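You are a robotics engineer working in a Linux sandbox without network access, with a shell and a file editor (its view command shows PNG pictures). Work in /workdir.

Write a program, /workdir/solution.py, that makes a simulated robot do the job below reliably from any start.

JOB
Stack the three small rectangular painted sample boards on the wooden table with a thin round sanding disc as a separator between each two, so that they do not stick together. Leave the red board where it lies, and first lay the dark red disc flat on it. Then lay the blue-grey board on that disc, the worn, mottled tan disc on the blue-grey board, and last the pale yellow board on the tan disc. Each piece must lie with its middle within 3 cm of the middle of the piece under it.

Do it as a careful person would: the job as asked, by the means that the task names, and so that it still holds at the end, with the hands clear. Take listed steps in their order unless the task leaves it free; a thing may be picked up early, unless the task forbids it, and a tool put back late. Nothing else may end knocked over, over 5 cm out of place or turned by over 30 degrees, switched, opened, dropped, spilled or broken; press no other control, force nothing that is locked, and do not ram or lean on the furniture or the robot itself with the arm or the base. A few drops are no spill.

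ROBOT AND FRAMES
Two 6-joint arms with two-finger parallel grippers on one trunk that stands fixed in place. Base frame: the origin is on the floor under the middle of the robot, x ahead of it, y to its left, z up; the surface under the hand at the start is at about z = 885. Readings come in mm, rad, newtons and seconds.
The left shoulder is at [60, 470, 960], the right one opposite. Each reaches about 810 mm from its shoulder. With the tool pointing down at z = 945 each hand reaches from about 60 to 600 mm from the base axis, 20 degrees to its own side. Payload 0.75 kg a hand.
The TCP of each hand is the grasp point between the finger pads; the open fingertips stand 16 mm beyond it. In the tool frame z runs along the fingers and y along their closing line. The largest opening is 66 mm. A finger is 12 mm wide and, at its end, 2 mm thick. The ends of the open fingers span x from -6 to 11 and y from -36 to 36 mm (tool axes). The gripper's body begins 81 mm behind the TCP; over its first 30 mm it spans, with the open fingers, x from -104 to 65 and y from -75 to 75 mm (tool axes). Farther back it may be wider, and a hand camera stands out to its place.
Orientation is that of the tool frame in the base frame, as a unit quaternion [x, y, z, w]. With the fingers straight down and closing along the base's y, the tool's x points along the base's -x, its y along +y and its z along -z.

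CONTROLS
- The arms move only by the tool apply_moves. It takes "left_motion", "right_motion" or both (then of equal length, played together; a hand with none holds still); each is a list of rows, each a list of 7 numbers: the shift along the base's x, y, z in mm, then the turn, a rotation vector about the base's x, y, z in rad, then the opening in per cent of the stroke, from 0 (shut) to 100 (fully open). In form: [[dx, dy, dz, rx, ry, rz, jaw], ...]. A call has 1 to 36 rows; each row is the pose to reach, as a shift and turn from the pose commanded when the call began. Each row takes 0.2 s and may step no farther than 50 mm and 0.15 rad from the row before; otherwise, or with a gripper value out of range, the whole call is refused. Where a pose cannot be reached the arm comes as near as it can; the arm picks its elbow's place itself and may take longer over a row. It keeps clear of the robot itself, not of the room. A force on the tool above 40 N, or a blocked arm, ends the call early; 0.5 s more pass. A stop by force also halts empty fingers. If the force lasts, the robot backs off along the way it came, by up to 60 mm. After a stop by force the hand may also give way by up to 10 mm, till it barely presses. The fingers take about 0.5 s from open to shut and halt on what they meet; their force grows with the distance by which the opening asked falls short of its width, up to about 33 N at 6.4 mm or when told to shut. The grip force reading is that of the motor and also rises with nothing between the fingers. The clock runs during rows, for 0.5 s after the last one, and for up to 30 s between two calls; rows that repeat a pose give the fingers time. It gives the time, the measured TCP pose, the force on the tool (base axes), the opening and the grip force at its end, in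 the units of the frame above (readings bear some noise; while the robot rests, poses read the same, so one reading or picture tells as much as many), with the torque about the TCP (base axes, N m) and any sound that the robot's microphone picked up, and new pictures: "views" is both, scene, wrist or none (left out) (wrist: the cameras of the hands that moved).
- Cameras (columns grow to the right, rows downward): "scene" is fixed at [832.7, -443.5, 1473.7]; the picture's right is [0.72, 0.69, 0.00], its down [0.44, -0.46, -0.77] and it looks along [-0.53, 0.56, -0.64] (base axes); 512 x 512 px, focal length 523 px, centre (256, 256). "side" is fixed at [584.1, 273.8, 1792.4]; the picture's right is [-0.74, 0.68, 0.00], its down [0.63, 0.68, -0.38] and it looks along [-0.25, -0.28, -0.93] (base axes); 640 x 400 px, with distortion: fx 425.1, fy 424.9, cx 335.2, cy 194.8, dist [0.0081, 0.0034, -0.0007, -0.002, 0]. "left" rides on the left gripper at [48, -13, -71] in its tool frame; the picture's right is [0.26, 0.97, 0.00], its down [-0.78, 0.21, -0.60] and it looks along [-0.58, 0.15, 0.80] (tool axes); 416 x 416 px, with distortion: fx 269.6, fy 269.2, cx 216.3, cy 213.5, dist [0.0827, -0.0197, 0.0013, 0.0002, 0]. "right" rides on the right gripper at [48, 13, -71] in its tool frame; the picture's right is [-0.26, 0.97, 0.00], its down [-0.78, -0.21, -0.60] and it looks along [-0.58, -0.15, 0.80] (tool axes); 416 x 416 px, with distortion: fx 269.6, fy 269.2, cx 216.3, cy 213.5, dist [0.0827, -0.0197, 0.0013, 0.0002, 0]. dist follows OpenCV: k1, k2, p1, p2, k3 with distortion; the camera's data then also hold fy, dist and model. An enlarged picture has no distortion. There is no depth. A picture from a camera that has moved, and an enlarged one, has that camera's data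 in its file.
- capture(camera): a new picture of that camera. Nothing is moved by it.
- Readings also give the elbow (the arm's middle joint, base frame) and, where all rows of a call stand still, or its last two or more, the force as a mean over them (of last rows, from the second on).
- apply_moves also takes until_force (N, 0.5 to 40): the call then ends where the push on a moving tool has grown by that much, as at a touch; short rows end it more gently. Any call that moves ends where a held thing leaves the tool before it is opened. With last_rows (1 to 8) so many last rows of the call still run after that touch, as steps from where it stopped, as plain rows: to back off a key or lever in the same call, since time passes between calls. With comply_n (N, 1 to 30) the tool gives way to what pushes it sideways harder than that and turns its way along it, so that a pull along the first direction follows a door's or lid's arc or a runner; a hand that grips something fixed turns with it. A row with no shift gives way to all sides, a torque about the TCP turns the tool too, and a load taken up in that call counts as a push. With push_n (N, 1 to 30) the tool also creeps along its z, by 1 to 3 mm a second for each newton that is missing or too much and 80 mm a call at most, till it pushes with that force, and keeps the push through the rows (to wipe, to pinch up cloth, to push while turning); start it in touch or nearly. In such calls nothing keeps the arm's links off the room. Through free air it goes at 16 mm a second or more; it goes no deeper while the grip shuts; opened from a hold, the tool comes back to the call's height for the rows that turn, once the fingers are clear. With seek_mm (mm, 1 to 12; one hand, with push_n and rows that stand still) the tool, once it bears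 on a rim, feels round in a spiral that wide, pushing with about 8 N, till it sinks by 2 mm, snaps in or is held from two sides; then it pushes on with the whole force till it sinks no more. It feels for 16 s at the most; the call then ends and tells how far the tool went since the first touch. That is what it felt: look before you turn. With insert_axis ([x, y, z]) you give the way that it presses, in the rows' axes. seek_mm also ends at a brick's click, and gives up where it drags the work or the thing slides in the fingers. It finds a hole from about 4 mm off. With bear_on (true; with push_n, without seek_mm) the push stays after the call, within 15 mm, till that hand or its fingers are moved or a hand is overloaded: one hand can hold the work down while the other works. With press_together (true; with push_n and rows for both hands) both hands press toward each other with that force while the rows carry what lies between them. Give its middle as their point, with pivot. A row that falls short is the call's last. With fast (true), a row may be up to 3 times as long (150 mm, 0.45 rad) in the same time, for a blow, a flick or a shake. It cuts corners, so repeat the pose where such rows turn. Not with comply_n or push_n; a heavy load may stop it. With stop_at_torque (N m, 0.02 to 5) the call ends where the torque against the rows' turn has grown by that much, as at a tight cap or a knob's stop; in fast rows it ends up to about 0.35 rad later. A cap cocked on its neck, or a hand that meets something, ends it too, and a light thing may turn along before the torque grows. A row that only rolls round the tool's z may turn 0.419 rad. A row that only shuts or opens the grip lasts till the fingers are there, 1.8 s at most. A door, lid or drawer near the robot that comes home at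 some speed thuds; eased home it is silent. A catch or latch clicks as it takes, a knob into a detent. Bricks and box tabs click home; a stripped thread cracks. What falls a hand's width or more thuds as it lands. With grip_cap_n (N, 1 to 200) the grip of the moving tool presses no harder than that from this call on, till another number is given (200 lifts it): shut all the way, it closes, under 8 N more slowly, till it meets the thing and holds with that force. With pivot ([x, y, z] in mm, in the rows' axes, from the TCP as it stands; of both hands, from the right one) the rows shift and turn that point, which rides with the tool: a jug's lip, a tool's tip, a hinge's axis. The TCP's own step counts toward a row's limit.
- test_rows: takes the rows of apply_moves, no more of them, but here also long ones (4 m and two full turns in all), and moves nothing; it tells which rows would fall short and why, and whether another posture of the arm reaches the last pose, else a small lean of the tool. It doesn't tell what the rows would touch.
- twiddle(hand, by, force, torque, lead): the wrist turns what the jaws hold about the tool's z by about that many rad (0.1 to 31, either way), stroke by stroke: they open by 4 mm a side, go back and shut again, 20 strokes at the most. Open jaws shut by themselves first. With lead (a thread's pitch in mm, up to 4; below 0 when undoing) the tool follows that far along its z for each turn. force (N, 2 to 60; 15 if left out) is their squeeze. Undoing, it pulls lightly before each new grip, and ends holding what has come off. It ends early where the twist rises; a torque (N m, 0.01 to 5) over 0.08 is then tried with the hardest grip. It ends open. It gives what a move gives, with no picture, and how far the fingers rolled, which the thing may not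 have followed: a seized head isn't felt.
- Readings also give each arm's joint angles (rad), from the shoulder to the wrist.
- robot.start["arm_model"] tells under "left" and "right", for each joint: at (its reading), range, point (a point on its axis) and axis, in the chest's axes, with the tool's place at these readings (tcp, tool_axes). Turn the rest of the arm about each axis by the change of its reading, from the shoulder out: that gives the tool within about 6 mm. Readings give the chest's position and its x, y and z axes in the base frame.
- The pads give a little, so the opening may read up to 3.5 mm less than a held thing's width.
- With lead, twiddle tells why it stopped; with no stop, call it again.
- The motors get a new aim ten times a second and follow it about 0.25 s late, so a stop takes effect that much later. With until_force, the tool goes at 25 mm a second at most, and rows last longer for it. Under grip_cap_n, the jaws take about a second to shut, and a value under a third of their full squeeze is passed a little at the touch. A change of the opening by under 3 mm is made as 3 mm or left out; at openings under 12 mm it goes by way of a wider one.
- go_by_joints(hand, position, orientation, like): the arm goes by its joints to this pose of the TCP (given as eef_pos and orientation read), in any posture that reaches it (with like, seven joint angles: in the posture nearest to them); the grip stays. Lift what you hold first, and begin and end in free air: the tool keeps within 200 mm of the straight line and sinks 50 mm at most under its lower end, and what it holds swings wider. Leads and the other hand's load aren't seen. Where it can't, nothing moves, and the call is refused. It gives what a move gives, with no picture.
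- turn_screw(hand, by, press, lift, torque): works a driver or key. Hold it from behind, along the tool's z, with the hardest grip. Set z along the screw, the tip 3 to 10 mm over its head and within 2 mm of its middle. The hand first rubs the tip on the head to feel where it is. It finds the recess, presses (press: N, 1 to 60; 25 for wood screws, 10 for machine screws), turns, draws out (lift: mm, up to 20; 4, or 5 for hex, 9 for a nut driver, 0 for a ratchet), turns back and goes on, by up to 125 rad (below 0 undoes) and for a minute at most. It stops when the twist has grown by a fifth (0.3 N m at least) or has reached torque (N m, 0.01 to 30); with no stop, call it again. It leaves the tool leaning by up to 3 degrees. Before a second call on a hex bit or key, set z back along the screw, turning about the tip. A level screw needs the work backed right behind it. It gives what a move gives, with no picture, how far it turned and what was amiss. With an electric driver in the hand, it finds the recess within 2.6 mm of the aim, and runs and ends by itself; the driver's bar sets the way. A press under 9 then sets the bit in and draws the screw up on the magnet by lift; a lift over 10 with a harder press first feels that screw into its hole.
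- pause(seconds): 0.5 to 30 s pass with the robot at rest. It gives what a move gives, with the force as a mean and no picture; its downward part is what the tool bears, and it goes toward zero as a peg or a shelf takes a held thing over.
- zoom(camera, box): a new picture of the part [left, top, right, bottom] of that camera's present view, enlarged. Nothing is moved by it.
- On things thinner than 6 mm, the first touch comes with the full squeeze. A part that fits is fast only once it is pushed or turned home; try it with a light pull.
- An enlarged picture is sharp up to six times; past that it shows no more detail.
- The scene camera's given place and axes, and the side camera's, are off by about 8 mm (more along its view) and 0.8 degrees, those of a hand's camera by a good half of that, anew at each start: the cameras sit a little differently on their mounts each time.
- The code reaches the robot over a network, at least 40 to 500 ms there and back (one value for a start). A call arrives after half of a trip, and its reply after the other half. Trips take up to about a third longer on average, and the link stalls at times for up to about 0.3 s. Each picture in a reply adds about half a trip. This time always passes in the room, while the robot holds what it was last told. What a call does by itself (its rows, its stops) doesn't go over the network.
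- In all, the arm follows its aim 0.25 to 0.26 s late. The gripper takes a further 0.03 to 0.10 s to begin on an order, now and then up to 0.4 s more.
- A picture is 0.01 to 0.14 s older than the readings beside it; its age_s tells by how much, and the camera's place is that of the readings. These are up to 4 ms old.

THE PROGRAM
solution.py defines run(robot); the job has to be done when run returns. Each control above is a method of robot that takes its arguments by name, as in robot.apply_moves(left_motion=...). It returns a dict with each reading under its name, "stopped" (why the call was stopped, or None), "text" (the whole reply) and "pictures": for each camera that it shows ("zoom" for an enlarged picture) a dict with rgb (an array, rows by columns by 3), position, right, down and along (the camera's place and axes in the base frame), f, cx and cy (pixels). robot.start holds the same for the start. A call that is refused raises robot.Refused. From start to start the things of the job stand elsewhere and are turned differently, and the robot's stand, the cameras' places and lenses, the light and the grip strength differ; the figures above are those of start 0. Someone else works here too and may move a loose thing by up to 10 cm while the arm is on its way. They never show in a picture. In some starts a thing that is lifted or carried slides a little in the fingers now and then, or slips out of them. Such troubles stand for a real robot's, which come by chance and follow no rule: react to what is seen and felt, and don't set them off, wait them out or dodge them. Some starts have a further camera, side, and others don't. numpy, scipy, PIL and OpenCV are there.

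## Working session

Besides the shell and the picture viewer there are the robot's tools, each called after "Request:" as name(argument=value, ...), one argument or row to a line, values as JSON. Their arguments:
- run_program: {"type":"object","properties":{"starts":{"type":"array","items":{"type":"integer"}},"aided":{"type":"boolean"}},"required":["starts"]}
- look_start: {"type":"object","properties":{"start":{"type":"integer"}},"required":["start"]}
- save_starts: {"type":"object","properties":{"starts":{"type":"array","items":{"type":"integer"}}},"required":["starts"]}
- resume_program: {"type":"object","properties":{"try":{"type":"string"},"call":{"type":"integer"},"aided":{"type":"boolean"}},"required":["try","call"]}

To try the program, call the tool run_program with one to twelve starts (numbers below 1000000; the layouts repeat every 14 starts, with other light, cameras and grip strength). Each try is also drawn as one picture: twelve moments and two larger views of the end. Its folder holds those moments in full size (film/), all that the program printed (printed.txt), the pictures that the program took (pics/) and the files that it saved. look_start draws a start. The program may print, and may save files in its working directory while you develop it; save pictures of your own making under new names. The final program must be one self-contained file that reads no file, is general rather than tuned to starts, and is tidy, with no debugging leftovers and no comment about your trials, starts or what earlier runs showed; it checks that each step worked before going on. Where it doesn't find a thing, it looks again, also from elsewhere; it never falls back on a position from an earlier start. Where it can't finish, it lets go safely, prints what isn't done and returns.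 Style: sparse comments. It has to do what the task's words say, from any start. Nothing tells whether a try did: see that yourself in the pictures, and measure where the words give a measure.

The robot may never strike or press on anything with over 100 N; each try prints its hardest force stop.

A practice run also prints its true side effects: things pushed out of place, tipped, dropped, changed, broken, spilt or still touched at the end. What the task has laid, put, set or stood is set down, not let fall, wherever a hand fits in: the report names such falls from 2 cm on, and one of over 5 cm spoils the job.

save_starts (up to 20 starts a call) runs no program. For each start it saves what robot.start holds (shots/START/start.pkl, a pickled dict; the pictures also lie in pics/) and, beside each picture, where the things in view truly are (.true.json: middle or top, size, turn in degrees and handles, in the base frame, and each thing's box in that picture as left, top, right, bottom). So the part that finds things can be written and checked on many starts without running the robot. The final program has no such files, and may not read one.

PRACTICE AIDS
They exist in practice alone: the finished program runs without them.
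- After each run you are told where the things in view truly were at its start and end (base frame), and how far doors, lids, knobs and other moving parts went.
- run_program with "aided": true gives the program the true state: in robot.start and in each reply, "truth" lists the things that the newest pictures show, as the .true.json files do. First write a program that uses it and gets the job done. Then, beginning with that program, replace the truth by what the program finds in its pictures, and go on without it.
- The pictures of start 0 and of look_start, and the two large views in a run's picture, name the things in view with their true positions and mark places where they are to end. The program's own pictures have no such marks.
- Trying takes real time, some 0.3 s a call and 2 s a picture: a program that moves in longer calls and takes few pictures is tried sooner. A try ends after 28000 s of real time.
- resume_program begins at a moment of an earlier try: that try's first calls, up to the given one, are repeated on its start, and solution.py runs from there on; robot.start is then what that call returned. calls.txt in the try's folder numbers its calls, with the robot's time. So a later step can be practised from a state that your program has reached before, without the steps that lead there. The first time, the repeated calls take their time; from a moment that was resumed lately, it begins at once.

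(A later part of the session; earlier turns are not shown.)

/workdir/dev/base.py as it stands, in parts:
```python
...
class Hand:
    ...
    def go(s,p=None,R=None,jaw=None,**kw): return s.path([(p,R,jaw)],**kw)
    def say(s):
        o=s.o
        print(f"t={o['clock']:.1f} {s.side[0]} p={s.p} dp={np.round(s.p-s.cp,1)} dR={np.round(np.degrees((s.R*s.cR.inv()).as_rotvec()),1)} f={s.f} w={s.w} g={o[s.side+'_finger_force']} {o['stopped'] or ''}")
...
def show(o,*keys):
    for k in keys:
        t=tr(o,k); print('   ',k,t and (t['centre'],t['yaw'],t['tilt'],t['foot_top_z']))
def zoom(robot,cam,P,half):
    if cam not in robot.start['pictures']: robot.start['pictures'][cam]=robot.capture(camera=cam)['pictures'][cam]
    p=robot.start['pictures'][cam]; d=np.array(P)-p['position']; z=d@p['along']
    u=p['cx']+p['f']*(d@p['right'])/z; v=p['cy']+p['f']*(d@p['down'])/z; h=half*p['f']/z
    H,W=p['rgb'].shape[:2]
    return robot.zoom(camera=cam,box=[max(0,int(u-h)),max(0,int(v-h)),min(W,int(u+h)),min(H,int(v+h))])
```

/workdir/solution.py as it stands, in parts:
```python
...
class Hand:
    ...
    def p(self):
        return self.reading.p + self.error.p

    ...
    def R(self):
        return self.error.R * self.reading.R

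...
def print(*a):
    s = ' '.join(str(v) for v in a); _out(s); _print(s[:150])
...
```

```bash
cd /workdir; cat src/c_job.py
```

```text
OVERHANG = 43.0
DEPTH = 33.0
SHORT = 8.0
ALLOWED = 26.0
TRIES = 12
INWARD = flat(0)


def chord(piece, pose, direction):
    """From the middle to the rim along a direction."""
    if piece.round:
        return piece.length / 2
    d = np.abs(unit(pose.R.inv().apply(direction)[:2])) + 1e-6
    return min(piece.length / 2 / d[0], piece.width / 2 / d[1])


def extent(piece, pose, direction):
    return float(((outline(piece, pose)[0] - pose.p) @ direction).max())


def outside(piece, pose, points):
    """How far points lie outside a flat piece (below 0: inside), seen from above."""
    local = ((points - pose.p) @ pose.R.as_matrix())[..., :2]
    if piece.round:
        return np.linalg.norm(local, axis=-1) - piece.length / 2
    d = np.abs(local) - [piece.length / 2, piece.width / 2]
    return np.linalg.norm(np.maximum(d, 0), axis=-1) + np.minimum(d.max(-1), 0)


def level(count):
    """The height of the top of so many pieces in the stack."""
    return TABLE + sum(piece.thick for piece in ORDER[:count])


def find(view, piece, z, near=None, radius=None):
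    for guess, score in candidates(view, piece, z, near, radius):
        if score < 0.4:
            break
        scale = view.focal[0] / np.linalg.norm(guess.p - view.pos)
        pose, support = settle(view, piece, guess, (6, 6, 0, 0, 0, 0.08), max(5, 6 * scale))
        log("   find", piece.name, float(score), support)
        if score > 0.62 or support > 0.5:
            return pose
    return None


class Job:
    def __init__(self, robot):
        self.robot = robot
        self.hands = [Hand(robot, "left"), Hand(robot, "right")]
        self.scene_shift = np.zeros(3)
        self.scene = None
        self.edge = None
        self.poses = {}
        self.strokes = dict.fromkeys(ORDER, 0)
        self.stacked = 1

    # Seeing

    def overview(self):
        self.scene = View(self.robot.capture(camera="scene")["pictures"]["scene"])
        self.scene.pos += self.scene_shift
        self.scene.find_wood()

    def close_up(self, *points, margin=115.0):
        scene = self.scene
        uv = scene.project(np.array(points))
        half = margin * scene.focal[0] / ((points[0] - scene.pos) @ scene.axes[2])
        size = min(np.ptp(uv, axis=0).max() + 2 * half, scene.size.min())
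        corner = np.clip((uv.min(0) + uv.max(0) - size) / 2, 0, scene.size - size)
        box = [int(v) for v in (*corner, *(corner + size))]
        view = View(self.robot.zoom(camera="scene", box=box)["pictures"]["zoom"])
        view.pos += self.scene_shift
        view.wood = scene.wood
        return view

    def views(self):
        """The last overview, then a new one, the side camera and each hand's from above."""
        yield self.scene
        yield self.close_up(np.array([450.0, 50, TABLE]), margin=360)
        if "side" in self.robot.start["pictures"]:
            view = View(self.robot.capture(camera="side")["pictures"]["side"])
            view.find_wood()
            yield view
        for hand in self.hands:
            hand.go(np.array([340.0, 290 * hand.side, 1130]), grip_frame(hand.side, PRESS_TILT, 0), 100)
            view = hand.view()
            hand.park()
            yield view

    def search(self, piece, z):
        return next(filter(None, (find(view, piece, z) for view in self.views())), None)

    def look(self, piece, near, radius, hand=None):
        """Finds a piece close to a point, failing that with the hand's camera."""
        pose = find(self.close_up(near, margin=85 + radius), piece, near[2], near, radius)
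        if pose is None and hand is not None:
            pose = find(hand.view(), piece, near[2], near, radius)
            log("   wrist look", poses={piece: pose})
        return pose

    def calibrate(self):
        """Brings the fixed camera's idea of the table into line with the sizes and the hands."""
        starts = [(hand.view(self.robot.start["pictures"][hand.name]), hand.p) for hand in self.hands]
        for hand in self.hands:
            hand.park()
        self.overview()

        def in_sight():
            found = ((piece, find(self.scene, piece, TABLE + piece.thick)) for piece in ORDER)
            return [(piece, pose) for piece, pose in found if pose is not None]

        heights, shifts = [], []
        for piece, pose in in_sight():
            loose, support = settle(self.close_up(pose.p), piece, pose, (30, 30, 30, 0.06, 0.06, 0.08), 16)
            log("height", piece.name, pose.p[2] - loose.p[2], support)
            if support > 0.6:
                heights.append(pose.p[2] - loose.p[2])
        self.scene_shift = np.median(heights or [0]) * UP
        self.scene.pos += self.scene_shift
        things = in_sight()
        for view, pivot in starts:
            shown = [(piece, pose) for piece, pose in things if view.shows(view.project(pose.p), 30)]
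            if shown:
                x, support = fit_widely(view, shown, [], pivot, (18, 18, 5, 0.04, 0.04, 0.04))
                log("start fit", x[:3], np.degrees(x[3:]), support)
                if sum(support) > 1.0:
                    shifts.append(x[:3] * [1, 1, 0])
        if shifts:
            self.scene_shift += np.mean(shifts, axis=0)
        self.overview()
        self.edge = next(filter(None, map(find_table_edge, self.views())), None)
        log("shift", self.scene_shift, "edge", self.edge)
        if self.edge is None:
            raise Trouble("the table's front edge is not in sight")

    def inside_edge(self, point):
        return point[0] - self.edge[0] - self.edge[1] * point[1]

    def room(self, piece, point):
        """From a point to the nearest of the other pieces."""
        return min(outside(other, pose, point) for other, pose in self.poses.items() if other != piece)

    def review(self):
        """Finds the loose pieces and the top of the stack, and counts what is stacked."""
        self.overview()
        for piece in ORDER[self.stacked:]:
            pose = self.search(piece, TABLE + piece.thick)
            if pose is not None:
                self.poses[piece] = pose
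            else:
                self.poses.pop(piece, None)
        top, piece = ORDER[self.stacked - 1:self.stacked + 1]
        if top in self.poses and piece in self.poses and gap(self.poses[top].p, self.poses[piece].p) < 75:
            pose = self.look(piece, np.array([*self.poses[piece].p[:2], level(self.stacked + 1)]), 30)
            log("laid", pose and pose.p - self.poses[top].p, poses={piece: pose})
            if pose is not None and gap(pose.p, self.poses[top].p) < ALLOWED:
                self.poses[piece] = pose
                self.stacked += 1
            return
        pose = self.search(top, level(self.stacked))
        if pose is None:
            raise Trouble(f"the {top.name} is not in sight")
        self.move_stack(pose)
        if piece in self.poses:
            self.poses[piece] = self.look(piece, self.poses[piece].p, 20) or self.poses[piece]
        log("review", poses=self.poses)

    def move_stack(self, pose):
        top = ORDER[self.stacked - 1]
        for piece in ORDER[:self.stacked - 1]:
            self.poses[piece] = self.poses[piece]._replace(p=self.poses[piece].p + pose.p - self.poses[top].p)
        self.poses[top] = pose

    # Sliding

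    def pick_heading(self, piece, pose):
        normal = -np.arctan(self.edge[1])
        if piece.round:
            return normal
        x = pose.R.apply([1, 0, 0])
        skew = (np.arctan2(x[1], x[0]) - normal + np.pi / 4) % (np.pi / 2) - np.pi / 4
        return normal + np.clip(skew, -0.25, 0.25)

    def rest_inside(self, piece, pose):
        """How far inside the edge the middle stays when the piece overhangs."""
        return max(20.0, chord(piece, pose, flat(self.pick_heading(piece, pose))) - OVERHANG)

    def slide_route(self, hand, piece):
        pose = self.poses[piece]
        rim = outline(piece, pose)[0][::2] - pose.p
        others = [(other, where) for other, where in self.poses.items() if other != piece]

        def cost(route):
            path = polyline(np.array([pose.p] + route), 12.0)[0]
            length = np.cumsum(np.linalg.norm(np.diff(path, axis=0, prepend=[pose.p]), axis=1))
            squeeze = 0.0
            for other, where in others:
                now = outside(other, where, pose.p + rim).min()
                room = outside(other, where, path[:, None] + rim).min(axis=1)
                squeeze += np.maximum(np.minimum(20, now + 0.2 * length - 2) - room, 0).sum()
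            return length[-1] + 0.35 * abs(hand.side * route[-1][1] - 190) + 12 * squeeze, squeeze

        inside = self.rest_inside(piece, pose)
        goals = [np.array([self.edge[0] + self.edge[1] * y + inside, y, pose.p[2]])
                 for y in hand.side * np.r_[np.clip(hand.side * pose.p[1], 0, 255), 0:256:15]]
        routes = [[goal] for goal in goals]
        best = min(routes, key=cost)
        if cost(best)[1] > 3:
            vias = [pose.p + r * flat(a) for r in (45, 90, 150) for a in np.arange(0, 6.28, np.pi / 6)]
            routes += [[via, goal] for via in vias for goal in goals[::2]
                       if self.inside_edge(via) > 40 and -260 < via[1] < 360]
            best = min(routes, key=cost)
        return best

    def at_edge(self, hand, piece, slack=9):
        pose = self.poses[piece]
        return self.inside_edge(pose.p) < self.rest_inside(piece, pose) + slack and -45 < hand.side * pose.p[1] < 270 + slack

    def align(self, hand, piece):
        """Corrects the hand's pose by what its camera shows of a piece and of the table's edge."""
        pose, view = self.poses[piece], hand.view()
        line = edge_line(self.edge, pose.p[1] - 220, pose.p[1] + 220)
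        clear = (outside(piece, pose, line[0]) > 6) & view.shows(view.project(line[0]), -40)
        edge = [tuple(v[clear] for v in line) + (view.not_table(),)] if clear.sum() > 5 else []
        x, support = fit_widely(view, [(piece, pose)], edge, hand.p, (10, 10, 10, 0.05, 0.05, 0.05))
        if support[0] < 0.45:
            raise Trouble(f"the {hand.name} camera does not show the {piece.name}")
        hand.correct(x)
        log("wrist", hand.error.p, np.degrees(hand.error.R.as_rotvec()), support)

    def touch_down(self, hand, piece, spot, R):
        """Presses the shut fingertips on a spot on or beside the piece, if that still lies where it did."""
        pose = self.poses[piece]
        tcp = spot - R.apply(FINGERTIP)
        over = tcp + (pose.p[2] - spot[2]) * UP
        near_rim = outside(piece, pose, spot) > -25
        watch = pose.p - R.apply([-15, 0, 95]) if near_rim else over + 50 * UP
        hand.follow([(watch + 20 * UP, R, 100), (watch, R, 100)])
        now = self.look(piece, pose.p, 25, hand)
        log("hover", hand.p - tcp, poses={piece: now})
        if now is None or gap(now.p, pose.p) > 10:
            raise Trouble(f"the {piece.name} has moved")
        if near_rim:
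            self.align(hand, piece)
        hand.shut_empty()
        hand.go(over + 22 * UP, R, within=2.5 if near_rim else 4)
        hand.press(tcp[2])

    def plan_stroke(self, hand, piece):
        """The spot to press on, the hand's frame, and the way that the piece goes in one stroke."""
        pose = self.poses[piece]
        route = self.slide_route(hand, piece)
        back = unit(pose.p - route[0])
        plans = [(pose.p + max(14, 30 - self.inside_edge(pose.p)) * INWARD, route)]
        if gap(pose.p, route[0]) > 110:
            plans.append((pose.p - (chord(piece, pose, back) - 28) * back, [pose.p - 75 * back]))
        if self.strokes[piece] >= (1 if piece.round else 3):
            behind = pose.p + (chord(piece, pose, back) + 9) * back - piece.thick * UP
            if self.room(piece, behind) > 12:
                plans.insert(0, (behind, route[:1]))
        for elbow in (1.05, 0.7):
            for spot, way in plans:
                R = hand.press_frame([spot] + [point + spot - pose.p for point in way], elbow)
                if R is not None:
                    return spot, R, way
        raise Trouble(f"the {hand.name} hand cannot reach the {piece.name}")

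    def slide(self, hand, piece):
        """One stroke toward the front edge. If the fingertips slip on the face, later ones go behind the rim."""
        pose = self.poses[piece]
        spot, R, way = self.plan_stroke(hand, piece)
        log("stroke", spot - pose.p, way)
        self.touch_down(hand, piece, spot, R)
        self.strokes[piece] += 1
        hold = (pose.p - hand.p) * [1, 1, 0]
        spare = np.clip(self.inside_edge(pose.p) - self.inside_edge(way[-1]), 0, 20)
        for point in way[:-1] + [way[-1] + spare * INWARD]:
            hand.drag(point - hold)
        expected = np.array([*(hand.p + hold)[:2], pose.p[2]])
        now = self.look(piece, expected + 0.08 * (pose.p - expected), 40, hand)
        log("dragged", expected, poses={piece: now})
        if now is None:
            raise Trouble(f"the {piece.name} did not follow the fingertips")
        # However much the piece seems to lag, its middle must stay on the table.
        need = self.inside_edge(now.p) - self.inside_edge(way[-1])
        rest = -np.clip(1.1 * need + 3, 0, spare + 16) * INWARD
        hand.drag(hand.p + rest)
        hand.let_up()
        hand.forget_error()
        self.poses[piece] = now._replace(p=now.p + 0.9 * rest)

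    # Picking and laying

    def pick(self, hand, piece):
        """Lifts the overhang on the lower finger, pivoting on the far end, and shuts the jaws."""
        pose = self.poses[piece]
        heading = self.pick_heading(piece, pose)
        ahead = flat(heading)

        def near_end(pose):
            return pose.p - chord(piece, pose, ahead) * ahead - piece.thick * UP

        hand.error = Pose(np.array([-3.0, 0, -7]), Rot.from_rotvec(0.05 * np.cross(UP, ahead)))
        p, R, _ = hand.on_lower_finger(near_end(pose) - 48 * ahead + 38 * UP, DEPTH, GRIP_TILT, heading, 100)
        p = p + R.apply([16, 0, 0])
        hand.follow([(p + 30 * UP, R, 100), (p, R, 100)])
        pose = self.look(piece, pose.p, 30)
        log("at edge", pose and self.inside_edge(pose.p), poses={piece: pose})
        if pose is None:
            raise Trouble(f"the {piece.name} is not at the edge")
        self.poses[piece] = pose
        if not self.at_edge(hand, piece, 13):
            raise Trouble(f"the {piece.name} does not overhang enough")
        near = near_end(pose)
        depth = min(DEPTH, (-self.inside_edge(near) - 9) / np.cos(GRIP_TILT))
        self.align(hand, piece)

        def under(forward, height, jaw=100):
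            return hand.on_lower_finger(near + forward * ahead + height * UP, depth, GRIP_TILT, heading, jaw)

        hand.go(*under(-depth - 6, -2), step=14, within=3)
        hand.way_out = [under(-depth - 6, -2)]
        hand.go(*under(0, -11), step=8, within=2)
        hand.way_out.insert(0, under(0, -11))
        span = chord(piece, pose, ahead) + extent(piece, pose, ahead)
        height = span * np.sin(GRIP_TILT) + 5 - (STROKE - piece.thick) / 2 * np.cos(GRIP_TILT)
        hand.follow([under(2, 10), under(span - np.sqrt(span ** 2 - height ** 2) + 2, height)], 7.0)
        log("lifted", truth=piece)
        hand.set_jaw(85, 70, 55, 40, 25, 0, 0)
        hand.way_out = []
        log("shut", hand.width, hand.squeeze, hand.empty, "depth", depth, truth=piece)
        if not hand.holds():
            raise Trouble(f"the jaws missed the {piece.name}")
        tipped = Rot.from_rotvec(GRIP_TILT * np.cross(UP, ahead)) * pose.R
        middle = [3.6, hand.side * piece.thick / 2, TIP - depth + chord(piece, pose, ahead)]
        hand.grip = Pose(np.array(middle), R.inv() * tipped)

    def see_held(self, hand, piece, view, slid=False):
        """Corrects the hand's pose and its grip by the piece that it holds."""
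        guess = hand.held
        x, support = fit_widely(view, [(piece, guess)], [], guess.p, (12, 12, 12, 0.06, 0.06, 0.08))
        pose = moved(guess, x, guess.p)
        log("held", x[:3], np.degrees(x[3:]), support, hand.width, hand.squeeze, poses={piece: pose})
        if not hand.holds():
            raise Trouble(f"the {piece.name} has slipped out")
        if support[0] < 0.45:
            raise Trouble(f"the {piece.name} is not seen in the hand")
        normal = pose.R.apply(UP)
        lean = Rot.from_rotvec(np.cross(guess.R.apply(UP), normal))
        miss = pose.p - hand.p - (lean * hand.R).apply(hand.grip.p)
        hand.error = Pose(hand.error.p + (normal * (miss @ normal) if slid else miss), lean * hand.error.R)
        hand.grip = Pose(hand.R.inv().apply(pose.p - hand.p), hand.R.inv() * pose.R)

    def floor(self, points):
        """The height of the table or the stack under each point."""
        heights = np.full(len(points), TABLE)
        for piece in ORDER[:self.stacked]:
            heights[outside(piece, self.poses[piece], points) < 0] = self.poses[piece].p[2]
        return heights

    def above(self, hand, piece, target, heading, height=None):
        """The hand's pose that holds the piece a little short of the target.

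        Its far end is so high above the target, or else it just touches what is under it.
        """
        R = grip_frame(hand.side, GRIP_TILT, heading)
        middle = target - SHORT * flat(heading)
        rim = outline(piece, Pose(np.zeros(3), R * hand.grip.R))[0]
        face = middle + np.vstack([k * rim for k in np.linspace(1, 0.5, 16)])
        rise = ((self.floor(face) if height is None else target[2] + height) - face[:, 2]).max()
        return middle + rise * UP + R.apply([0, hand.side * piece.thick, 0] - hand.grip.p), R

    def lay_heading(self, hand, piece, target):
        for heading in -hand.side * np.radians([0, 12, 24, 36, 48]):
            leave = hand.on_lower_finger(target - 62 * flat(heading) + 25 * UP, DEPTH, LEAVE_TILT, heading, 70)
            if hand.reaches(*self.above(hand, piece, target, heading, 15)) and hand.reaches(*leave[:2]):
                return heading
        raise Trouble(f"the {hand.name} hand cannot reach the stack")

    def carry(self, hand, piece):
        """Brings the piece over the stack, looking at both on the way. Gives the heading."""
        top = ORDER[self.stacked - 1]
        hand.follow([(hand.p + 12 * UP + 6 * INWARD, hand.R, 0), (hand.p + 14 * UP + 25 * INWARD, hand.R, 0)], 10.0)
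        self.see_held(hand, piece, self.close_up(hand.held.p), slid=True)
        for _ in range(3):
            target = self.poses[top].p
            heading = self.lay_heading(hand, piece, target)
            p, R = self.above(hand, piece, target - 60 * flat(heading), heading, 18)
            hand.follow([(hand.p + max(0, p[2] - hand.p[2]) * UP, hand.R, 0), (p, R, 0)], 18.0)
            pose = self.look(top, target, 20) or self.look(top, target, 115)
            log("target", poses={top: pose})
            if pose is None:
                raise Trouble(f"the {top.name} is not in sight")
            self.move_stack(pose)
            if gap(pose.p, target) < 15:
                break
        hand.go(*self.above(hand, piece, pose.p, heading, 14), step=14, within=4)
        self.see_held(hand, piece, self.close_up(hand.held.p))
        return heading

    def lay(self, hand, piece, target, heading):
        """Sets the far end down, opens, and lowers the near end on the lower finger."""
        ahead = flat(heading)
        p, R = self.above(hand, piece, target, heading)
        hand.go(p + 6 * UP, R, step=6, within=2.5)
        hand.go(p - 1.5 * UP, R, step=4)
        log("down", np.degrees(heading), hand.p - p, truth=piece)
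        half = chord(piece, hand.grip, UP)
        depth = float(np.clip(TIP - hand.grip.p[2] + half, 8, 45))
        hand.set_jaw(22, 34, 46, 58, 70, 80, 90)
        log("opened", "depth", depth, truth=piece)
        hand.grip = None
        end = target - (half + 3) * ahead + (8 + depth * np.sin(LEAVE_TILT)) * UP
        p, R, _ = hand.on_lower_finger(end, depth, LEAVE_TILT, heading, 90)
        hand.way_out = [(p - (depth + 25) * ahead + 12 * UP, R, 90)]
        log("lower by", p - hand.p)
        hand.follow([(p, R, 90)], 5.0, 0.04)
        log("low", hand.p - p, truth=piece)
        hand.follow([(p - (depth + 14) * ahead, R, 90)], 4.0)
        log("back", hand.p - p, truth=piece)
        hand.follow([(p - (depth + 26) * ahead + 14 * UP, R, 90), (p - (depth + 33) * ahead + 60 * UP, R, 90)], 14.0)
        hand.way_out = []

    def put_aside(self, hand, piece):
        """Lays what the hand holds on the nearest clear patch of the table."""
        here = hand.held.p
        spots = [np.array([self.edge[0] + x, hand.side * y, TABLE])
                 for x in range(70, 200, 20) for y in range(0, 300, 20)]
        spot = min(spots, key=lambda spot: gap(spot, here) + 20 * max(0, 85 - self.room(piece, spot)))
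        heading = self.lay_heading(hand, piece, spot)
        hand.go(*self.above(hand, piece, spot, heading, level(self.stacked) - TABLE + 14), step=14)
        self.lay(hand, piece, spot, heading)

    def stack(self, piece):
        pose = self.poses[piece]
        hand = self.hands[0 if pose.p[1] > 40 else 1]
        try:
            if not self.at_edge(hand, piece):
                self.slide(hand, piece)
            if not self.at_edge(hand, piece):
                return
            self.pick(hand, piece)
            heading = self.carry(hand, piece)
            self.lay(hand, piece, self.poses[ORDER[self.stacked - 1]].p, heading)
        except Trouble as trouble:
            print(f"While at the {piece.name}: {trouble}.")
            if hand.grip is not None and hand.holds():
                self.put_aside(hand, piece)
        finally:
            hand.withdraw()

    def work(self):
        self.calibrate()
        self.review()
        tries = dict.fromkeys(ORDER, 0)
        while self.stacked < len(ORDER):
            piece = ORDER[self.stacked]
            if piece not in self.poses:
                raise Trouble(f"the {piece.name} is not in sight")
            if tries[piece] == TRIES:
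                raise Trouble(f"the {piece.name} could not be laid in {TRIES} tries")
            tries[piece] += 1
            self.stack(piece)
            self.review()


def run(robot):
    job = Job(robot)
    try:
        job.work()
        print("All five pieces are stacked.")
    except Trouble as trouble:
        print(f"Stopped: {trouble}. Not stacked: {', '.join(piece.name for piece in ORDER[job.stacked:])}.")
```

```bash
cd /workdir; cat runs/017_start6006/log.txt | tail -30; sed -n 150,170p runs/017_start6006/calls.txt; cat runs/017_start6006/printed.txt
```

```text
[136 213s] drag [ 352.6 -167.   906.8] strain [ -5.2  -2.6 -14.9] [10.9 11.2  5.4]
[137 215s] drag [ 299.6 -176.2  906.2] strain [ -6.3  -3.4 -15.5] [11.4  9.7  9.4]
[138 215s]    find pale yellow board 0.69 0.88
[138 215s] dragged [ 292.7 -177.2  891. ] straw=[ 312.3 -173.7  888. ]
[139 217s] drag [ 267.1 -173.   906. ] strain [ -6.5  -3.2 -14.8] [10.3  9.2 10.6]
[142 221s]    find pale yellow board 0.86 0.93
[142 221s]    find tan disc 0.87 1.00
[143 221s]    find pale yellow board 0.88 0.99
[143 221s] review new=[448.2  45.  892. ] slate=[447.3  47.2 896. ] used=[446.2  46.  900. ] straw=[ 283.2 -170.4  888. ] brick=[450.5  46.3 888. ]
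[143 221s] stroke [14.  0.  0.] ([ 269.3 -180.   891. ])
[145 225s]    find pale yellow board 0.82 0.97
[145 225s] hover [-2.7 -5.9 53.1] straw=[ 283.3 -170.4  888. ]
[149 230s] press 5.20 [0.4 3.5 5.4]
[150 231s] press 2.00 [1.7 4.4 8.4]
[151 232s] press 1.80 [-0.7  1.6 14.6]
[152 233s] press 1.70 [-2.5 -0.8 20.8]
[153 234s] drag [ 292.3 -169.3  907.5] strain [  1.3  -8.1 -12.3] [ 4.5 16.3 10.3]
[154 234s]    find pale yellow board 0.63 0.85
[154 234s] dragged [ 281.8 -174.9  891. ] straw=[ 284.1 -171.8  888. ]
[155 236s] drag [ 273.3 -167.   907.1] strain [ -3.2  -2.3 -10.1] [10.3 10.9  7.3]
[158 241s]    find pale yellow board 0.86 1.00
[158 241s] at edge 13.92 straw=[ 263.4 -170.5  888. ]
[159 241s] wrist [  0.7 -15.1  -1.5] [-0.5 -0.6 -5.6] (0.79 1.00)
NOTE 161 heard: thud, thud
[163 248s] lifted
[164 250s] shut 0.00 16.20 (0.00 17.30) depth 33.00
While at the pale yellow board: the jaws missed the pale yellow board.
[174 268s]    find tan disc 0.87 1.00
[174 268s] review new=[448.2  45.  892. ] slate=[447.3  47.2 896. ] used=[446.2  46.  900. ] brick=[450.5  46.3 888. ]
Stopped: the pale yellow board is not in sight. Not stacked: pale yellow board.
150 230.8 s apply_moves
151 231.7 s apply_moves
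152 232.6 s apply_moves
153 233.9 s apply_moves
154 234.1 s zoom
155 236.1 s apply_moves
156 238.0 s apply_moves
157 240.9 s apply_moves
158 241.1 s zoom
159 241.6 s capture
160 243.6 s apply_moves
161 245.3 s apply_moves
162 246.2 s apply_moves
163 248.3 s apply_moves
164 250.4 s apply_moves
165 253.1 s apply_moves
166 253.3 s capture
167 254.3 s zoom
168 255.3 s capture
169 258.5 s apply_moves
170 258.6 s capture
NOTE 161 heard: thud, thud
While at the pale yellow board: the jaws missed the pale yellow board.
Stopped: the pale yellow board is not in sight. Not stacked: pale yellow board.
```

```bash
cd /workdir; ls runs/017_start6006 runs/017_start6006/pics | head -100; cat dev/probe_drag.py; cat dev/base.py
```

```text
runs/017_start6006:
calls.txt
film
film.png
log.txt
pics
printed.txt
solution.py

runs/017_start6006/pics:
000_left.json
000_left.png
000_right.json
000_right.png
000_scene.json
000_scene.png
000_side.json
000_side.png
005_scene.json
005_scene.png
006_zoom.json
006_zoom.png
007_zoom.json
007_zoom.png
008_zoom.json
008_zoom.png
009_zoom.json
009_zoom.png
010_zoom.json
010_zoom.png
011_scene.json
011_scene.png
012_scene.json
012_scene.png
013_zoom.json
013_zoom.png
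016_zoom.json
016_zoom.png
027_zoom.json
027_zoom.png
032_zoom.json
032_zoom.png
033_left.json
033_left.png
040_zoom.json
040_zoom.png
043_zoom.json
043_zoom.png
045_zoom.json
045_zoom.png
055_scene.json
055_scene.png
056_zoom.json
056_zoom.png
059_zoom.json
059_zoom.png
075_zoom.json
075_zoom.png
080_zoom.json
080_zoom.png
081_left.json
081_left.png
088_zoom.json
088_zoom.png
091_zoom.json
091_zoom.png
093_zoom.json
093_zoom.png
103_scene.json
103_scene.png
104_zoom.json
104_zoom.png
106_zoom.json
106_zoom.png
118_zoom.json
118_zoom.png
123_zoom.json
123_zoom.png
124_right.json
124_right.png
132_zoom.json
132_zoom.png
134_zoom.json
134_zoom.png
136_zoom.json
136_zoom.png
147_scene.json
147_scene.png
148_zoom.json
148_zoom.png
150_zoom.json
150_zoom.png
165_zoom.json
165_zoom.png
169_scene.json
169_scene.png
170_zoom.json
170_zoom.png
172_zoom.json
172_zoom.png

def _run(robot):
    global PRESS_FORCE
    job = Job(robot)
    for h in job.hands: h.park()
    def true(piece):
        robot.capture(camera='scene'); return np.array(_true(piece)['centre'], float)
    def frame(side, tilt, roll):
        return grip_frame(side, np.radians(tilt), 0) * Rot.from_rotvec([0, 0, np.radians(roll) * side])
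    tests = [(RED_DISC, 0, [(85, 0, 0, 7, 12), (80, 0, 0, 7, 12), (75, 0, 0, 7, 12), (97, 0, 0, 7, 12), (104, 0, 0, 7, 12), (82, -90, 0, 7, 12), (74, -90, 0, 7, 12), (90, 0, 0, 2, 12), (90, -90, 40, 7, 12)])]
    for piece, k, variants in tests:
        hand = job.hands[k]
        for tilt, roll, jaw, force, step in variants:
            try:
                c = true(piece) + UP
                R = frame(hand.side, tilt, roll)
                tcp = c + [8, 0, 0] - R.apply([3.6, 0, TIP])
                hand.follow([(tcp + 60 * UP, R, jaw)])
                hand.set_jaw(jaw, jaw)
                hand.go(tcp + 22 * UP, R, within=4)
                hand.follow([(np.array([*hand.p[:2], tcp[2] + 9]), hand.R, jaw)], 5.0)
                short = 0
                for _ in range(8):
                    b = hand.p[2]; hand.follow([(hand.p - 4 * UP, hand.R, jaw)], 4.0); sunk = b - hand.p[2]
                    short = short + 4 - sunk if sunk < 3 else 0.0
                    if short > 4.5 and sunk < 1.5: break
                hand.aim, hand.sink = hand.p - short * UP, 12 + (force - 7) / 1.5
                for d in (-40, 40):
                    c0, p0 = true(piece), hand.p
                    hand.steer([hand.p + [d * 1.15, 0, -hand.sink]], step)
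                    c1 = true(piece)
                    print(piece.name, (tilt, roll, jaw, force, step), 'hand', hand.p - p0, 'piece', c1 - c0, 'F', hand.force)
                hand.let_up()
            except Trouble as t:
                print('trouble', t); hand.park()
        hand.park()
import numpy as np, cv2, pickle
from scipy.spatial.transform import Rotation as Rot, Slerp

def frame(tilt, head, side):
    t,h=np.radians(tilt),np.radians(head)
    z=np.array([np.cos(t)*np.cos(h),np.cos(t)*np.sin(h),-np.sin(t)])
    y=np.array([np.sin(t)*np.cos(h),np.sin(t)*np.sin(h),np.cos(t)])*(1 if side=='left' else -1)
    return Rot.from_matrix(np.column_stack([np.cross(y,z),y,z]))

class Hand:
    def __init__(s,robot,side):
        s.r=robot; s.side=side; s.read(robot.start); s.cp=s.p.copy(); s.cR=s.R; s.jaw=100
    def read(s,o):
        s.o=o; s.p=np.array(o[s.side+'_eef_pos']); s.R=Rot.from_quat(o[s.side+'_orientation'])
        s.f=np.array(o[s.side+'_wrist_force']); s.w=o[s.side+'_width']
    def rows(s,way,step=30,turn=0.12):
        rows=[]; p0,R0,j0=s.cp,s.cR,s.jaw
        for p,R,j in way:
            p=p0 if p is None else np.array(p,float); R=R0 if R is None else R; j=j0 if j is None else j
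            rv=(R*R0.inv()).as_rotvec()
            n=int(max(1,np.ceil(np.linalg.norm(p-p0)/step),np.ceil(np.linalg.norm(rv)/turn)))
            for k in range(1,n+1):
                rows.append((p0+(p-p0)*k/n,Rot.from_rotvec(rv*k/n)*R0,j0+(j-j0)*k/n))
            p0,R0,j0=p,R,j
        return rows
    def enc(s,rows): return [[*map(float,p-s.cp),*map(float,(R*s.cR.inv()).as_rotvec()),float(j)] for p,R,j in rows]
    def path(s,way,step=30,turn=0.12,views='none',say=True,**kw):
        rows=s.rows(way,step,turn)
        while rows:
            part,rows=rows[:36],rows[36:]
            o=s.r.apply_moves(**{s.side+'_motion':s.enc(part)},views='none' if rows else views,**kw)
            s.read(o); s.cp,s.cR,s.jaw=part[-1]
            if o['stopped']: break
        if say: s.say()
        return o
    def go(s,p=None,R=None,jaw=None,**kw): return s.path([(p,R,jaw)],**kw)
    def say(s):
        o=s.o
        print(f"t={o['clock']:.1f} {s.side[0]} p={s.p} dp={np.round(s.p-s.cp,1)} dR={np.round(np.degrees((s.R*s.cR.inv()).as_rotvec()),1)} f={s.f} w={s.w} g={o[s.side+'_finger_force']} {o['stopped'] or ''}")
    def test(s,way):
        return s.r.test_rows(**{s.side+'_motion':s.enc(way)})

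def tr(o,key):
    T=o['truth']; T=T['things'] if isinstance(T,dict) else T
    for t in T:
        if key in t['name']: return t
def show(o,*keys):
    for k in keys:
        t=tr(o,k); print('   ',k,t and (t['centre'],t['yaw'],t['tilt'],t['foot_top_z']))
def zoom(robot,cam,P,half):
    if cam not in robot.start['pictures']: robot.start['pictures'][cam]=robot.capture(camera=cam)['pictures'][cam]
    p=robot.start['pictures'][cam]; d=np.array(P)-p['position']; z=d@p['along']
    u=p['cx']+p['f']*(d@p['right'])/z; v=p['cy']+p['f']*(d@p['down'])/z; h=half*p['f']/z
    H,W=p['rgb'].shape[:2]
    return robot.zoom(camera=cam,box=[max(0,int(u-h)),max(0,int(v-h)),min(W,int(u+h)),min(H,int(v+h))])
```

```bash
cd /workdir; cat dev/base.py > solution.py; cat >> solution.py <<'EOF'

def run(robot):
    o=robot.start
    print(o['text'][:1500])
    P=[235,-170,888]
    for cam in ('scene','side'):
        r=zoom(robot,cam,P,110)
        show(r,'straw')
    robot.capture(camera='right')
    h=Hand(robot,'right'); h.say()
    print(h.R.as_matrix())
EOF
```

```text
(no output)
```

Request:
resume_program(
  try="017_start6006",
  call=160,
  aided=true,
)

```text
start 6006: the program ran to its end; ended at 245 s after 5 calls; force stops 0; side effects: chip tipped; chip on the floor; chip was dropped, not set down; straw sample board was let fall 83 cm into its place; picture: runs/018_start6006/film.png
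truly, at the start (base frame, mm): new sanding disc middle [383.0, 225.0, 886.0], turned 127.0 degrees; brick sample board middle [448.0, 45.0, 888.0], turned 110.0 degrees; slate sample board middle [557.0, 254.0, 888.0], turned 90.0 degrees; used sanding disc middle [390.0, -120.0, 886.0], turned 90.0 degrees; straw sample board middle [554.0, -136.0, 888.0], turned 90.0 degrees
truly, at the end (base frame, mm): new sanding disc middle [444.0, 43.0, 892.0], turned 130.0 degrees; brick sample board middle [448.0, 45.0, 888.0], turned 110.0 degrees; slate sample board middle [444.0, 46.0, 896.0], turned 90.0 degrees; used sanding disc middle [443.0, 45.0, 900.0], turned 93.0 degrees
clock: 243.6
left_eef_pos: [216.6, 255.9, 1036.7]
left_orientation: [0.681, 0.699, 0.152, 0.157]
left_wrist_force: [-0.5, 0.0, -0.3]
left_torque: [-0.01, -0.02, -0.01]
left_width: 66.0
left_finger_force: 0.1
left_joint angles: [1.248, -0.433, 0.0, 2.136, -0.431, 1.314, -0.211]
left_elbow: [37.0, 537.9, 1257.0]
right_eef_pos: [194.9, -147.5, 906.0]
right_orientation: [0.621, -0.596, 0.349, -0.371]
right_wrist_force: [-0.1, -13.4, 2.2]
right_torque: [-0.09, -0.16, -0.31]
right_width: 66.0
right_finger_force: 0.1
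right_joint angles: [1.698, 0.243, 0.0, 2.227, -1.187, 1.23, 0.86]
right_elbow: [44.1, -340.8, 1237.0]
right joints allow a turn about the tool's z of: [2.094, -3.84]
chest position: [0.1, 0.0, 960.1]
chest axes: [[1.0, 0.0, 0.0], [0.0, 1.0, 0.0], [0.0, 0.0, 1.0]]
    straw ([210.0, -161.0, 649.0], 94.0, 108, [585.0, 714.0])
    straw ([193.0, -161.0, 42.0], 90.0, 148, [0.0, 84.0])
t=243.6 r p=[ 194.9 -147.5  906. ] dp=[0. 0. 0.] dR=[0. 0. 0.] f=[ -0.1 -13.4   2.2] w=66.0 g=0.1 
[[ 0.04625117 -0.48113014  0.87542825]
 [-0.99889133 -0.01458064  0.04476062]
 [-0.00877138 -0.87652792 -0.4812711 ]]
```

```bash
cd /workdir; cat dev/base.py > solution.py; cat >> solution.py <<'EOF'

def run(robot):
    o=robot.start
    P=[235,-170,888]
    for cam in ('scene','side'):
        r=zoom(robot,cam,P,110)
        show(r,'straw')
    h=Hand(robot,'right'); h.say()
    goal=np.array([194.9,-147.5,906.0]); R=Rot.from_quat([0.621, -0.596, 0.349, -0.371])
    p0,R0=h.p.copy(),h.R
    for k in range(1,7):
        h.go(p0+(goal-p0)*k/6, Rot.from_rotvec((R*R0.inv()).as_rotvec()*k/6)*R0)
        r=zoom(robot,'scene',P,110); show(r,'straw')
EOF
```

```text
(no output)
```

Request:
resume_program(
  try="017_start6006",
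  call=159,
  aided=true,
)

```text
start 6006: the program ran to its end; ended at 250 s after 16 calls; force stops 0; side effects: chip tipped; chip on the floor; picture: runs/019_start6006/film.png
truly, at the start (base frame, mm): new sanding disc middle [383.0, 225.0, 886.0], turned 127.0 degrees; brick sample board middle [448.0, 45.0, 888.0], turned 110.0 degrees; slate sample board middle [557.0, 254.0, 888.0], turned 90.0 degrees; used sanding disc middle [390.0, -120.0, 886.0], turned 90.0 degrees; straw sample board middle [554.0, -136.0, 888.0], turned 90.0 degrees
truly, at the end (base frame, mm): new sanding disc middle [444.0, 43.0, 892.0], turned 130.0 degrees; brick sample board middle [448.0, 45.0, 888.0], turned 110.0 degrees; slate sample board middle [444.0, 46.0, 896.0], turned 90.0 degrees; used sanding disc middle [443.0, 45.0, 900.0], turned 93.0 degrees; straw sample board middle [219.0, -169.0, 852.0], turned 91.0 degrees
    straw ([259.0, -171.0, 888.0], 87.0, 0, [885.0, 891.0])
    straw ([259.0, -171.0, 888.0], 87.0, 0, [885.0, 891.0])
t=241.6 r p=[ 190.4 -181.9  954.2] dp=[0. 0. 0.] dR=[0. 0. 0.] f=[-1.8  3.8  6.9] w=66.0 g=0.1 
t=243.7 r p=[ 190.8 -178.1  945. ] dp=[-0.3 -1.9 -1.2] dR=[-0.7 -0.1  0.1] f=[-0.4 -6.7  4.8] w=66.0 g=0.0 
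    straw ([259.0, -171.0, 888.0], 87.0, 0, [885.0, 891.0])
t=244.9 r p=[ 191.1 -172.7  935.7] dp=[-0.8 -2.3 -2.4] dR=[-1.2 -0.6 -0.2] f=[ -0.3 -12.4   2.3] w=66.0 g=0.1 
    straw ([259.0, -171.0, 888.0], 87.0, 0, [885.0, 891.0])
t=246.3 r p=[ 192.3 -167.1  928.6] dp=[-0.3 -2.4 -1.5] dR=[-0.9 -0.6  0.2] f=[  0.1 -12.2   3.5] w=66.0 g=0.0 
    straw ([259.0, -171.0, 888.0], 87.0, 1, [884.0, 892.0])
t=247.6 r p=[ 192.8 -161.1  920.9] dp=[-0.6 -2.1 -1.2] dR=[-1.1 -0.4 -0. ] f=[ -0.4 -10.5   4. ] w=66.0 g=0.0 
    straw ([259.0, -170.0, 890.0], 87.0, 10, [876.0, 903.0])
t=248.8 r p=[ 193.3 -156.5  912.9] dp=[-0.8 -3.3 -1.1] dR=[-1.2 -0.5 -0.2] f=[  0.1 -10.8   4.3] w=66.0 g=0.2 
    straw ([258.0, -170.0, 891.0], 86.0, 19, [867.0, 915.0])
t=249.9 r p=[ 193.8 -151.   904.6] dp=[-1.1 -3.5 -1.4] dR=[-0.8 -0.5  0.2] f=[-0.5 -9.5  4.4] w=66.0 g=0.2 
    straw ([251.0, -170.0, 889.0], 85.0, 27, [856.0, 922.0])
```

```bash
cd /workdir; ls runs/019_start6006/pics; cat dev/sheet.py; S=400 C=4 python3 dev/sheet.py 019_start6006 '*zoom*'
```

```text
191_right.json
191_right.png
192_scene.json
192_scene.png
193_zoom.json
193_zoom.png
194_side.json
194_side.png
195_zoom.json
195_zoom.png
197_zoom.json
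197_zoom.png
199_zoom.json
199_zoom.png
201_zoom.json
201_zoom.png
203_zoom.json
203_zoom.png
205_zoom.json
205_zoom.png
207_zoom.json
207_zoom.png
import sys,glob,cv2,numpy as np,os
# usage: sheet.py run_prefix [pattern ...] -> view/a.png
run=sorted(glob.glob(f'/workdir/runs/{sys.argv[1]}*'))[-1] if sys.argv[1]!='last' else sorted(glob.glob('/workdir/runs/*'))[-1]
size=int(os.environ.get('S',384)); cols=int(os.environ.get('C',4))
fs=[]
for pat in sys.argv[2:]: fs+=sorted(glob.glob(f'{run}/{pat}' if '/' in pat else f'{run}/pics/{pat}.png'))
ims=[]
for f in fs:
    im=cv2.imread(f); k=size/max(im.shape[:2]); im=cv2.resize(im,None,fx=k,fy=k,interpolation=cv2.INTER_AREA)
    im=(255*(im/255.)**0.75).astype(np.uint8)
    im=np.pad(im,((0,size-im.shape[0]),(0,size-im.shape[1]),(0,0))); cv2.putText(im,os.path.basename(f)[:-4],(4,14),0,.5,(0,255,0),1); ims.append(im)
while len(ims)%cols: ims.append(np.zeros_like(ims[0]))
cv2.imwrite('/workdir/view/a.png',np.vstack([np.hstack(ims[i:i+cols]) for i in range(0,len(ims),cols)]))
```

View /workdir/view/a.png

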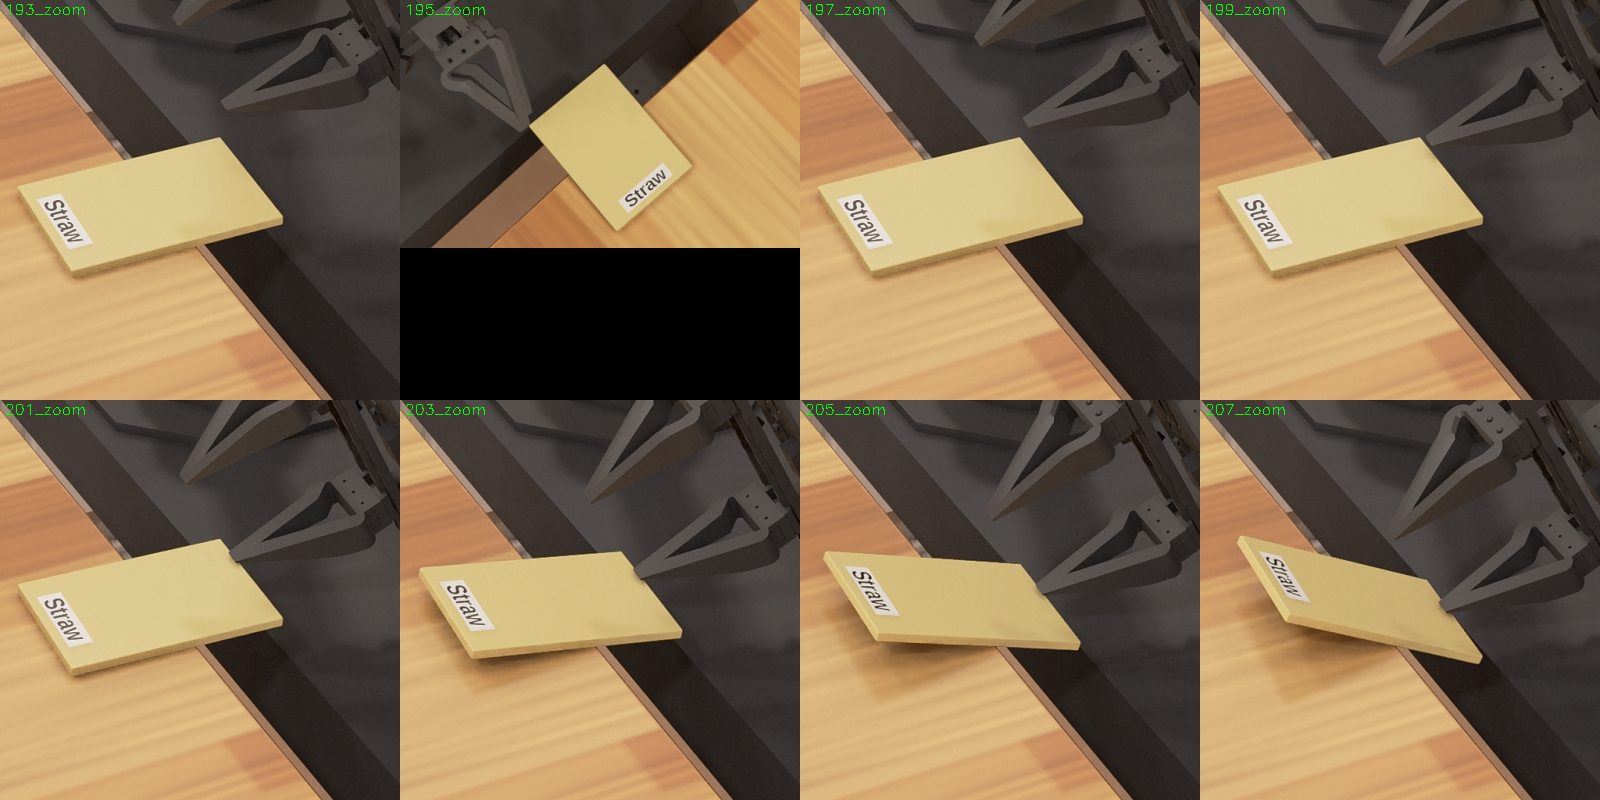

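```bash
cd /workdir; cat dev/lib.py; head -20 runs/017_start6006/log.txt; grep -h wrist runs/017_*/log.txt | head -70; ls runs/017_start6006/pics | tail -30
```

```text
import pickle,json,glob,numpy as np,cv2
def load(s): return pickle.load(open(f'/workdir/shots/{s}/start.pkl','rb'))
def truth(s):
    T={}
    for f in glob.glob(f'/workdir/shots/{s}/pics/*.true.json'):
        for t in json.load(open(f))['things']: T[t['name']]=t
    return T
def project(p,P):
    P=np.asarray(P,float); d=P-np.asarray(p['position'])
    z=d@np.asarray(p['along']); x=d@np.asarray(p['right'])/z; y=d@np.asarray(p['down'])/z
    if p.get('dist') is not None:
        k1,k2,p1,p2,k3=p['dist']; r=x*x+y*y; g=1+k1*r+k2*r*r+k3*r**3
        x,y=x*g+2*p1*x*y+p2*(r+2*x*x),y*g+p1*(r+2*y*y)+2*p2*x*y
    return np.stack([p['cx']+p['f']*x,p['cy']+p.get('fy',p['f'])*y],-1)
def top(p,z,x0=0,x1=800,y0=-600,y1=600,s=2.0):
    X,Y=np.meshgrid(np.arange(x0,x1,s),np.arange(y0,y1,s),indexing='ij')
    uv=project(p,np.stack([X,Y,np.full_like(X,z,dtype=float)],-1)).astype(np.float32)
    return cv2.remap(p['rgb'],uv[...,0]-.5,uv[...,1]-.5,cv2.INTER_LINEAR)
def pic(path):
    d=json.load(open(path+'.json')); d['rgb']=cv2.imread(path+'.png')[...,::-1].copy(); return d
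[3 10s]    find red board 0.75 0.96
[3 10s]    find dark red disc 0.94 1.00
[3 10s]    find blue-grey board 0.87 0.95
[3 10s]    find tan disc 0.81 0.98
[3 10s]    find pale yellow board 0.86 1.00
[4 10s] height red board 6.61 0.94
[5 10s] height dark red disc 5.51 1.00
[6 10s] height blue-grey board 5.42 1.00
[7 10s] height tan disc 8.26 1.00
[8 10s] height pale yellow board 5.42 1.00
[8 10s]    find red board 0.74 0.92
[8 10s]    find dark red disc 0.94 1.00
[8 10s]    find blue-grey board 0.88 0.76
[8 10s]    find tan disc 0.82 0.95
[8 10s]    find pale yellow board 0.86 1.00
[8 10s] start fit [ 6.3 13.8 -2.7] [ 4.8 -3.   2.3] (0.05 1.00 0.96)
[8 10s] start fit [ 2.2 18.5 -5.9] [-0.3 -3.5  0.9] (0.03 0.77 0.99)
[9 10s] shift [ 4.2 16.1  5.5] edge (250.89 0.01)
[10 10s]    find dark red disc 0.94 1.00
[10 10s]    find blue-grey board 0.88 0.77
[28 48s] wrist [ 1.6 -1.1  1.6] [-0.6 -0.  -1.6] (0.88 1.00)
[68 123s] wrist [-0.6 -2.6  2.4] [-0.  -0.3 -1. ] (0.85 0.90)
[104 187s] wrist [-8.8  4.8  0.2] [ 3.6 -0.6  0.1] (0.90 1.00)
[144 261s] wrist [-9.   5.4  1.7] [ 3.4 -0.6 -0. ] (0.80 1.00)
[27 37s] wrist [-1.2 17.2 -9.7] [2.1 3.8 3. ] (0.95 1.00)
[66 96s] wrist [-1.6 17.1 -8.4] [2.7 4.1 3.3] (0.94 0.87)
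[101 147s] wrist [ 12.7 -16.6  -0.8] [-0.3  0.7 -4.3] (0.83 1.00)
[141 207s] wrist [ 11.8 -17.7  -0.6] [-0.3  0.7 -4.2] (0.86 0.84)
[24 35s]    wrist look new=None
[30 43s] wrist [4.7 3.7 1.5] [-0.1 -0.1 -3.1] (0.91 0.03)
[45 62s] wrist [0.8 4.3 1.1] [-0.7 -0.2 -1.8] (0.86 1.00)
[101 145s] wrist [-2.5  3.5  3.6] [-0.4 -0.  -0.8] (0.86 0.93)
[133 193s]    wrist look used=None
[139 201s] wrist [-5.1  1.3  1.5] [ 1.9 -2.   0.2] (0.92 0.06)
[155 221s] wrist [-11.4   8.5   0.9] [ 3.8 -0.8 -0.2] (0.88 1.00)
[212 306s] wrist [-11.3   7.9   2.1] [ 3.7 -0.6  0.1] (0.76 1.00)
[27 42s] wrist [ -0.3  24.3 -10.4] [2.  3.  1.5] (0.96 0.96)
[82 125s] wrist [-2.3 25.  -9.2] [2.2 3.2 2.1] (0.94 0.87)
[117 180s] wrist [ 4.6 -9.9 -0.5] [-0.8  1.4 -5. ] (0.85 1.00)
[170 264s] wrist [ 2.6 -9.1  1. ] [-1.2  1.7 -5.5] (0.79 0.69)
[28 45s] wrist [  3.6  24.5 -10.3] [2.4 3.3 1.2] (0.91 0.88)
[68 112s] wrist [-0.1 23.8 -8.3] [2.9 3.6 2.5] (0.90 0.84)
[103 171s] wrist [  5.7 -11.8  -1.4] [-0.6  0.7 -5.6] (0.80 0.96)
[147 243s] wrist [  0.8 -11.3  -1.3] [-0.6 -0.  -6.2] (0.82 0.97)
[28 42s] wrist [-3.3 -4.9  2.1] [-0.9 -0.1 -0.4] (0.86 1.00)
[70 108s] wrist [-3.3 -5.9  2.2] [-0.1  0.1  0.3] (0.84 0.86)
[108 167s] wrist [-4.  -0.2  0.2] [ 3.4 -0.6  0.6] (0.87 1.00)
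[152 237s] wrist [-4.4 -0.8  1.1] [ 3.3 -0.4  0.9] (0.77 0.87)
[28 37s] wrist [-2.7 21.9 -9.9] [2.1 3.5 3.3] (0.93 1.00)
[68 94s] wrist [-2.7 22.3 -9.4] [2.1 3.6 2.9] (0.96 1.00)
[103 143s] wrist [ 10.1 -10.6  -0.3] [-0.5  1.3 -4.6] (0.78 1.00)
[141 198s] wrist [  9.3 -10.5   0.2] [-0.7  1.3 -4.7] (0.85 0.88)
[28 40s] wrist [ 0.6 -1.7  1.8] [-0.8 -0.3 -0.8] (0.84 1.00)
[83 120s] wrist [-1.2 -2.2  2.2] [-0.5 -0.6 -0.3] (0.86 1.00)
[119 173s] wrist [-8.1  4.2  0.7] [ 3.5 -0.7 -0.5] (0.88 1.00)
[158 234s] wrist [-8.3  3.9  1.6] [ 3.5 -0.6 -0.3] (0.82 1.00)
[27 40s] wrist [ -0.7  17.2 -10. ] [2.5 3.8 2.3] (1.00 1.00)
[66 101s] wrist [-3.9 15.6 -7.9] [3.  4.1 3.4] (0.93 0.90)
[102 155s] wrist [ 10.9 -17.5  -1. ] [-0.4  0.7 -3.5] (0.76 0.77)
[159 241s] wrist [  0.7 -15.1  -1.5] [-0.5 -0.6 -5.6] (0.79 1.00)
[28 40s] wrist [1.8 3.  1.5] [-0.4  0.  -1.4] (0.85 1.00)
[68 101s] wrist [-2.8 -0.4  4.1] [0.3 0.4 0.2] (0.84 0.97)
[106 156s] wrist [-7.7  2.9  0.6] [ 3.9 -1.2  0.1] (0.87 1.00)
[145 218s] wrist [-6.6  0.7 -0.7] [ 4.3 -1.2  1.2] (0.86 0.93)
[28 42s] wrist [  0.5  20.1 -10.1] [1.9 3.6 2.5] (0.95 1.00)
[66 104s] wrist [-0.6 19.9 -9.5] [2.  3.7 2.7] (0.92 1.00)
[101 159s] wrist [  7.6 -13.5  -0.7] [-0.8  1.3 -5.1] (0.78 1.00)
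[140 224s] wrist [  7.  -13.8  -0.4] [-0.7  1.4 -5. ] (0.86 0.97)
[28 36s] wrist [-3.9 -0.8  1.9] [-0.2  0.3  0.2] (0.86 1.00)
[85 110s] wrist [-4.4 -1.2  3.2] [0.2 0.3 0.5] (0.86 0.93)
[121 158s] wrist [-4.4  4.9  0.6] [ 3.5 -0.5  0.9] (0.89 1.00)
[178 234s] wrist [-5.2  6.2  1.3] [ 2.9 -0.4  0.5] (0.85 0.96)
147_scene.json
147_scene.png
148_zoom.json
148_zoom.png
150_zoom.json
150_zoom.png
165_zoom.json
165_zoom.png
169_scene.json
169_scene.png
170_zoom.json
170_zoom.png
172_zoom.json
172_zoom.png
182_zoom.json
182_zoom.png
186_zoom.json
186_zoom.png
187_right.json
187_right.png
195_scene.json
195_scene.png
196_zoom.json
196_zoom.png
197_side.json
197_side.png
199_left.json
199_left.png
202_right.json
202_right.png
```

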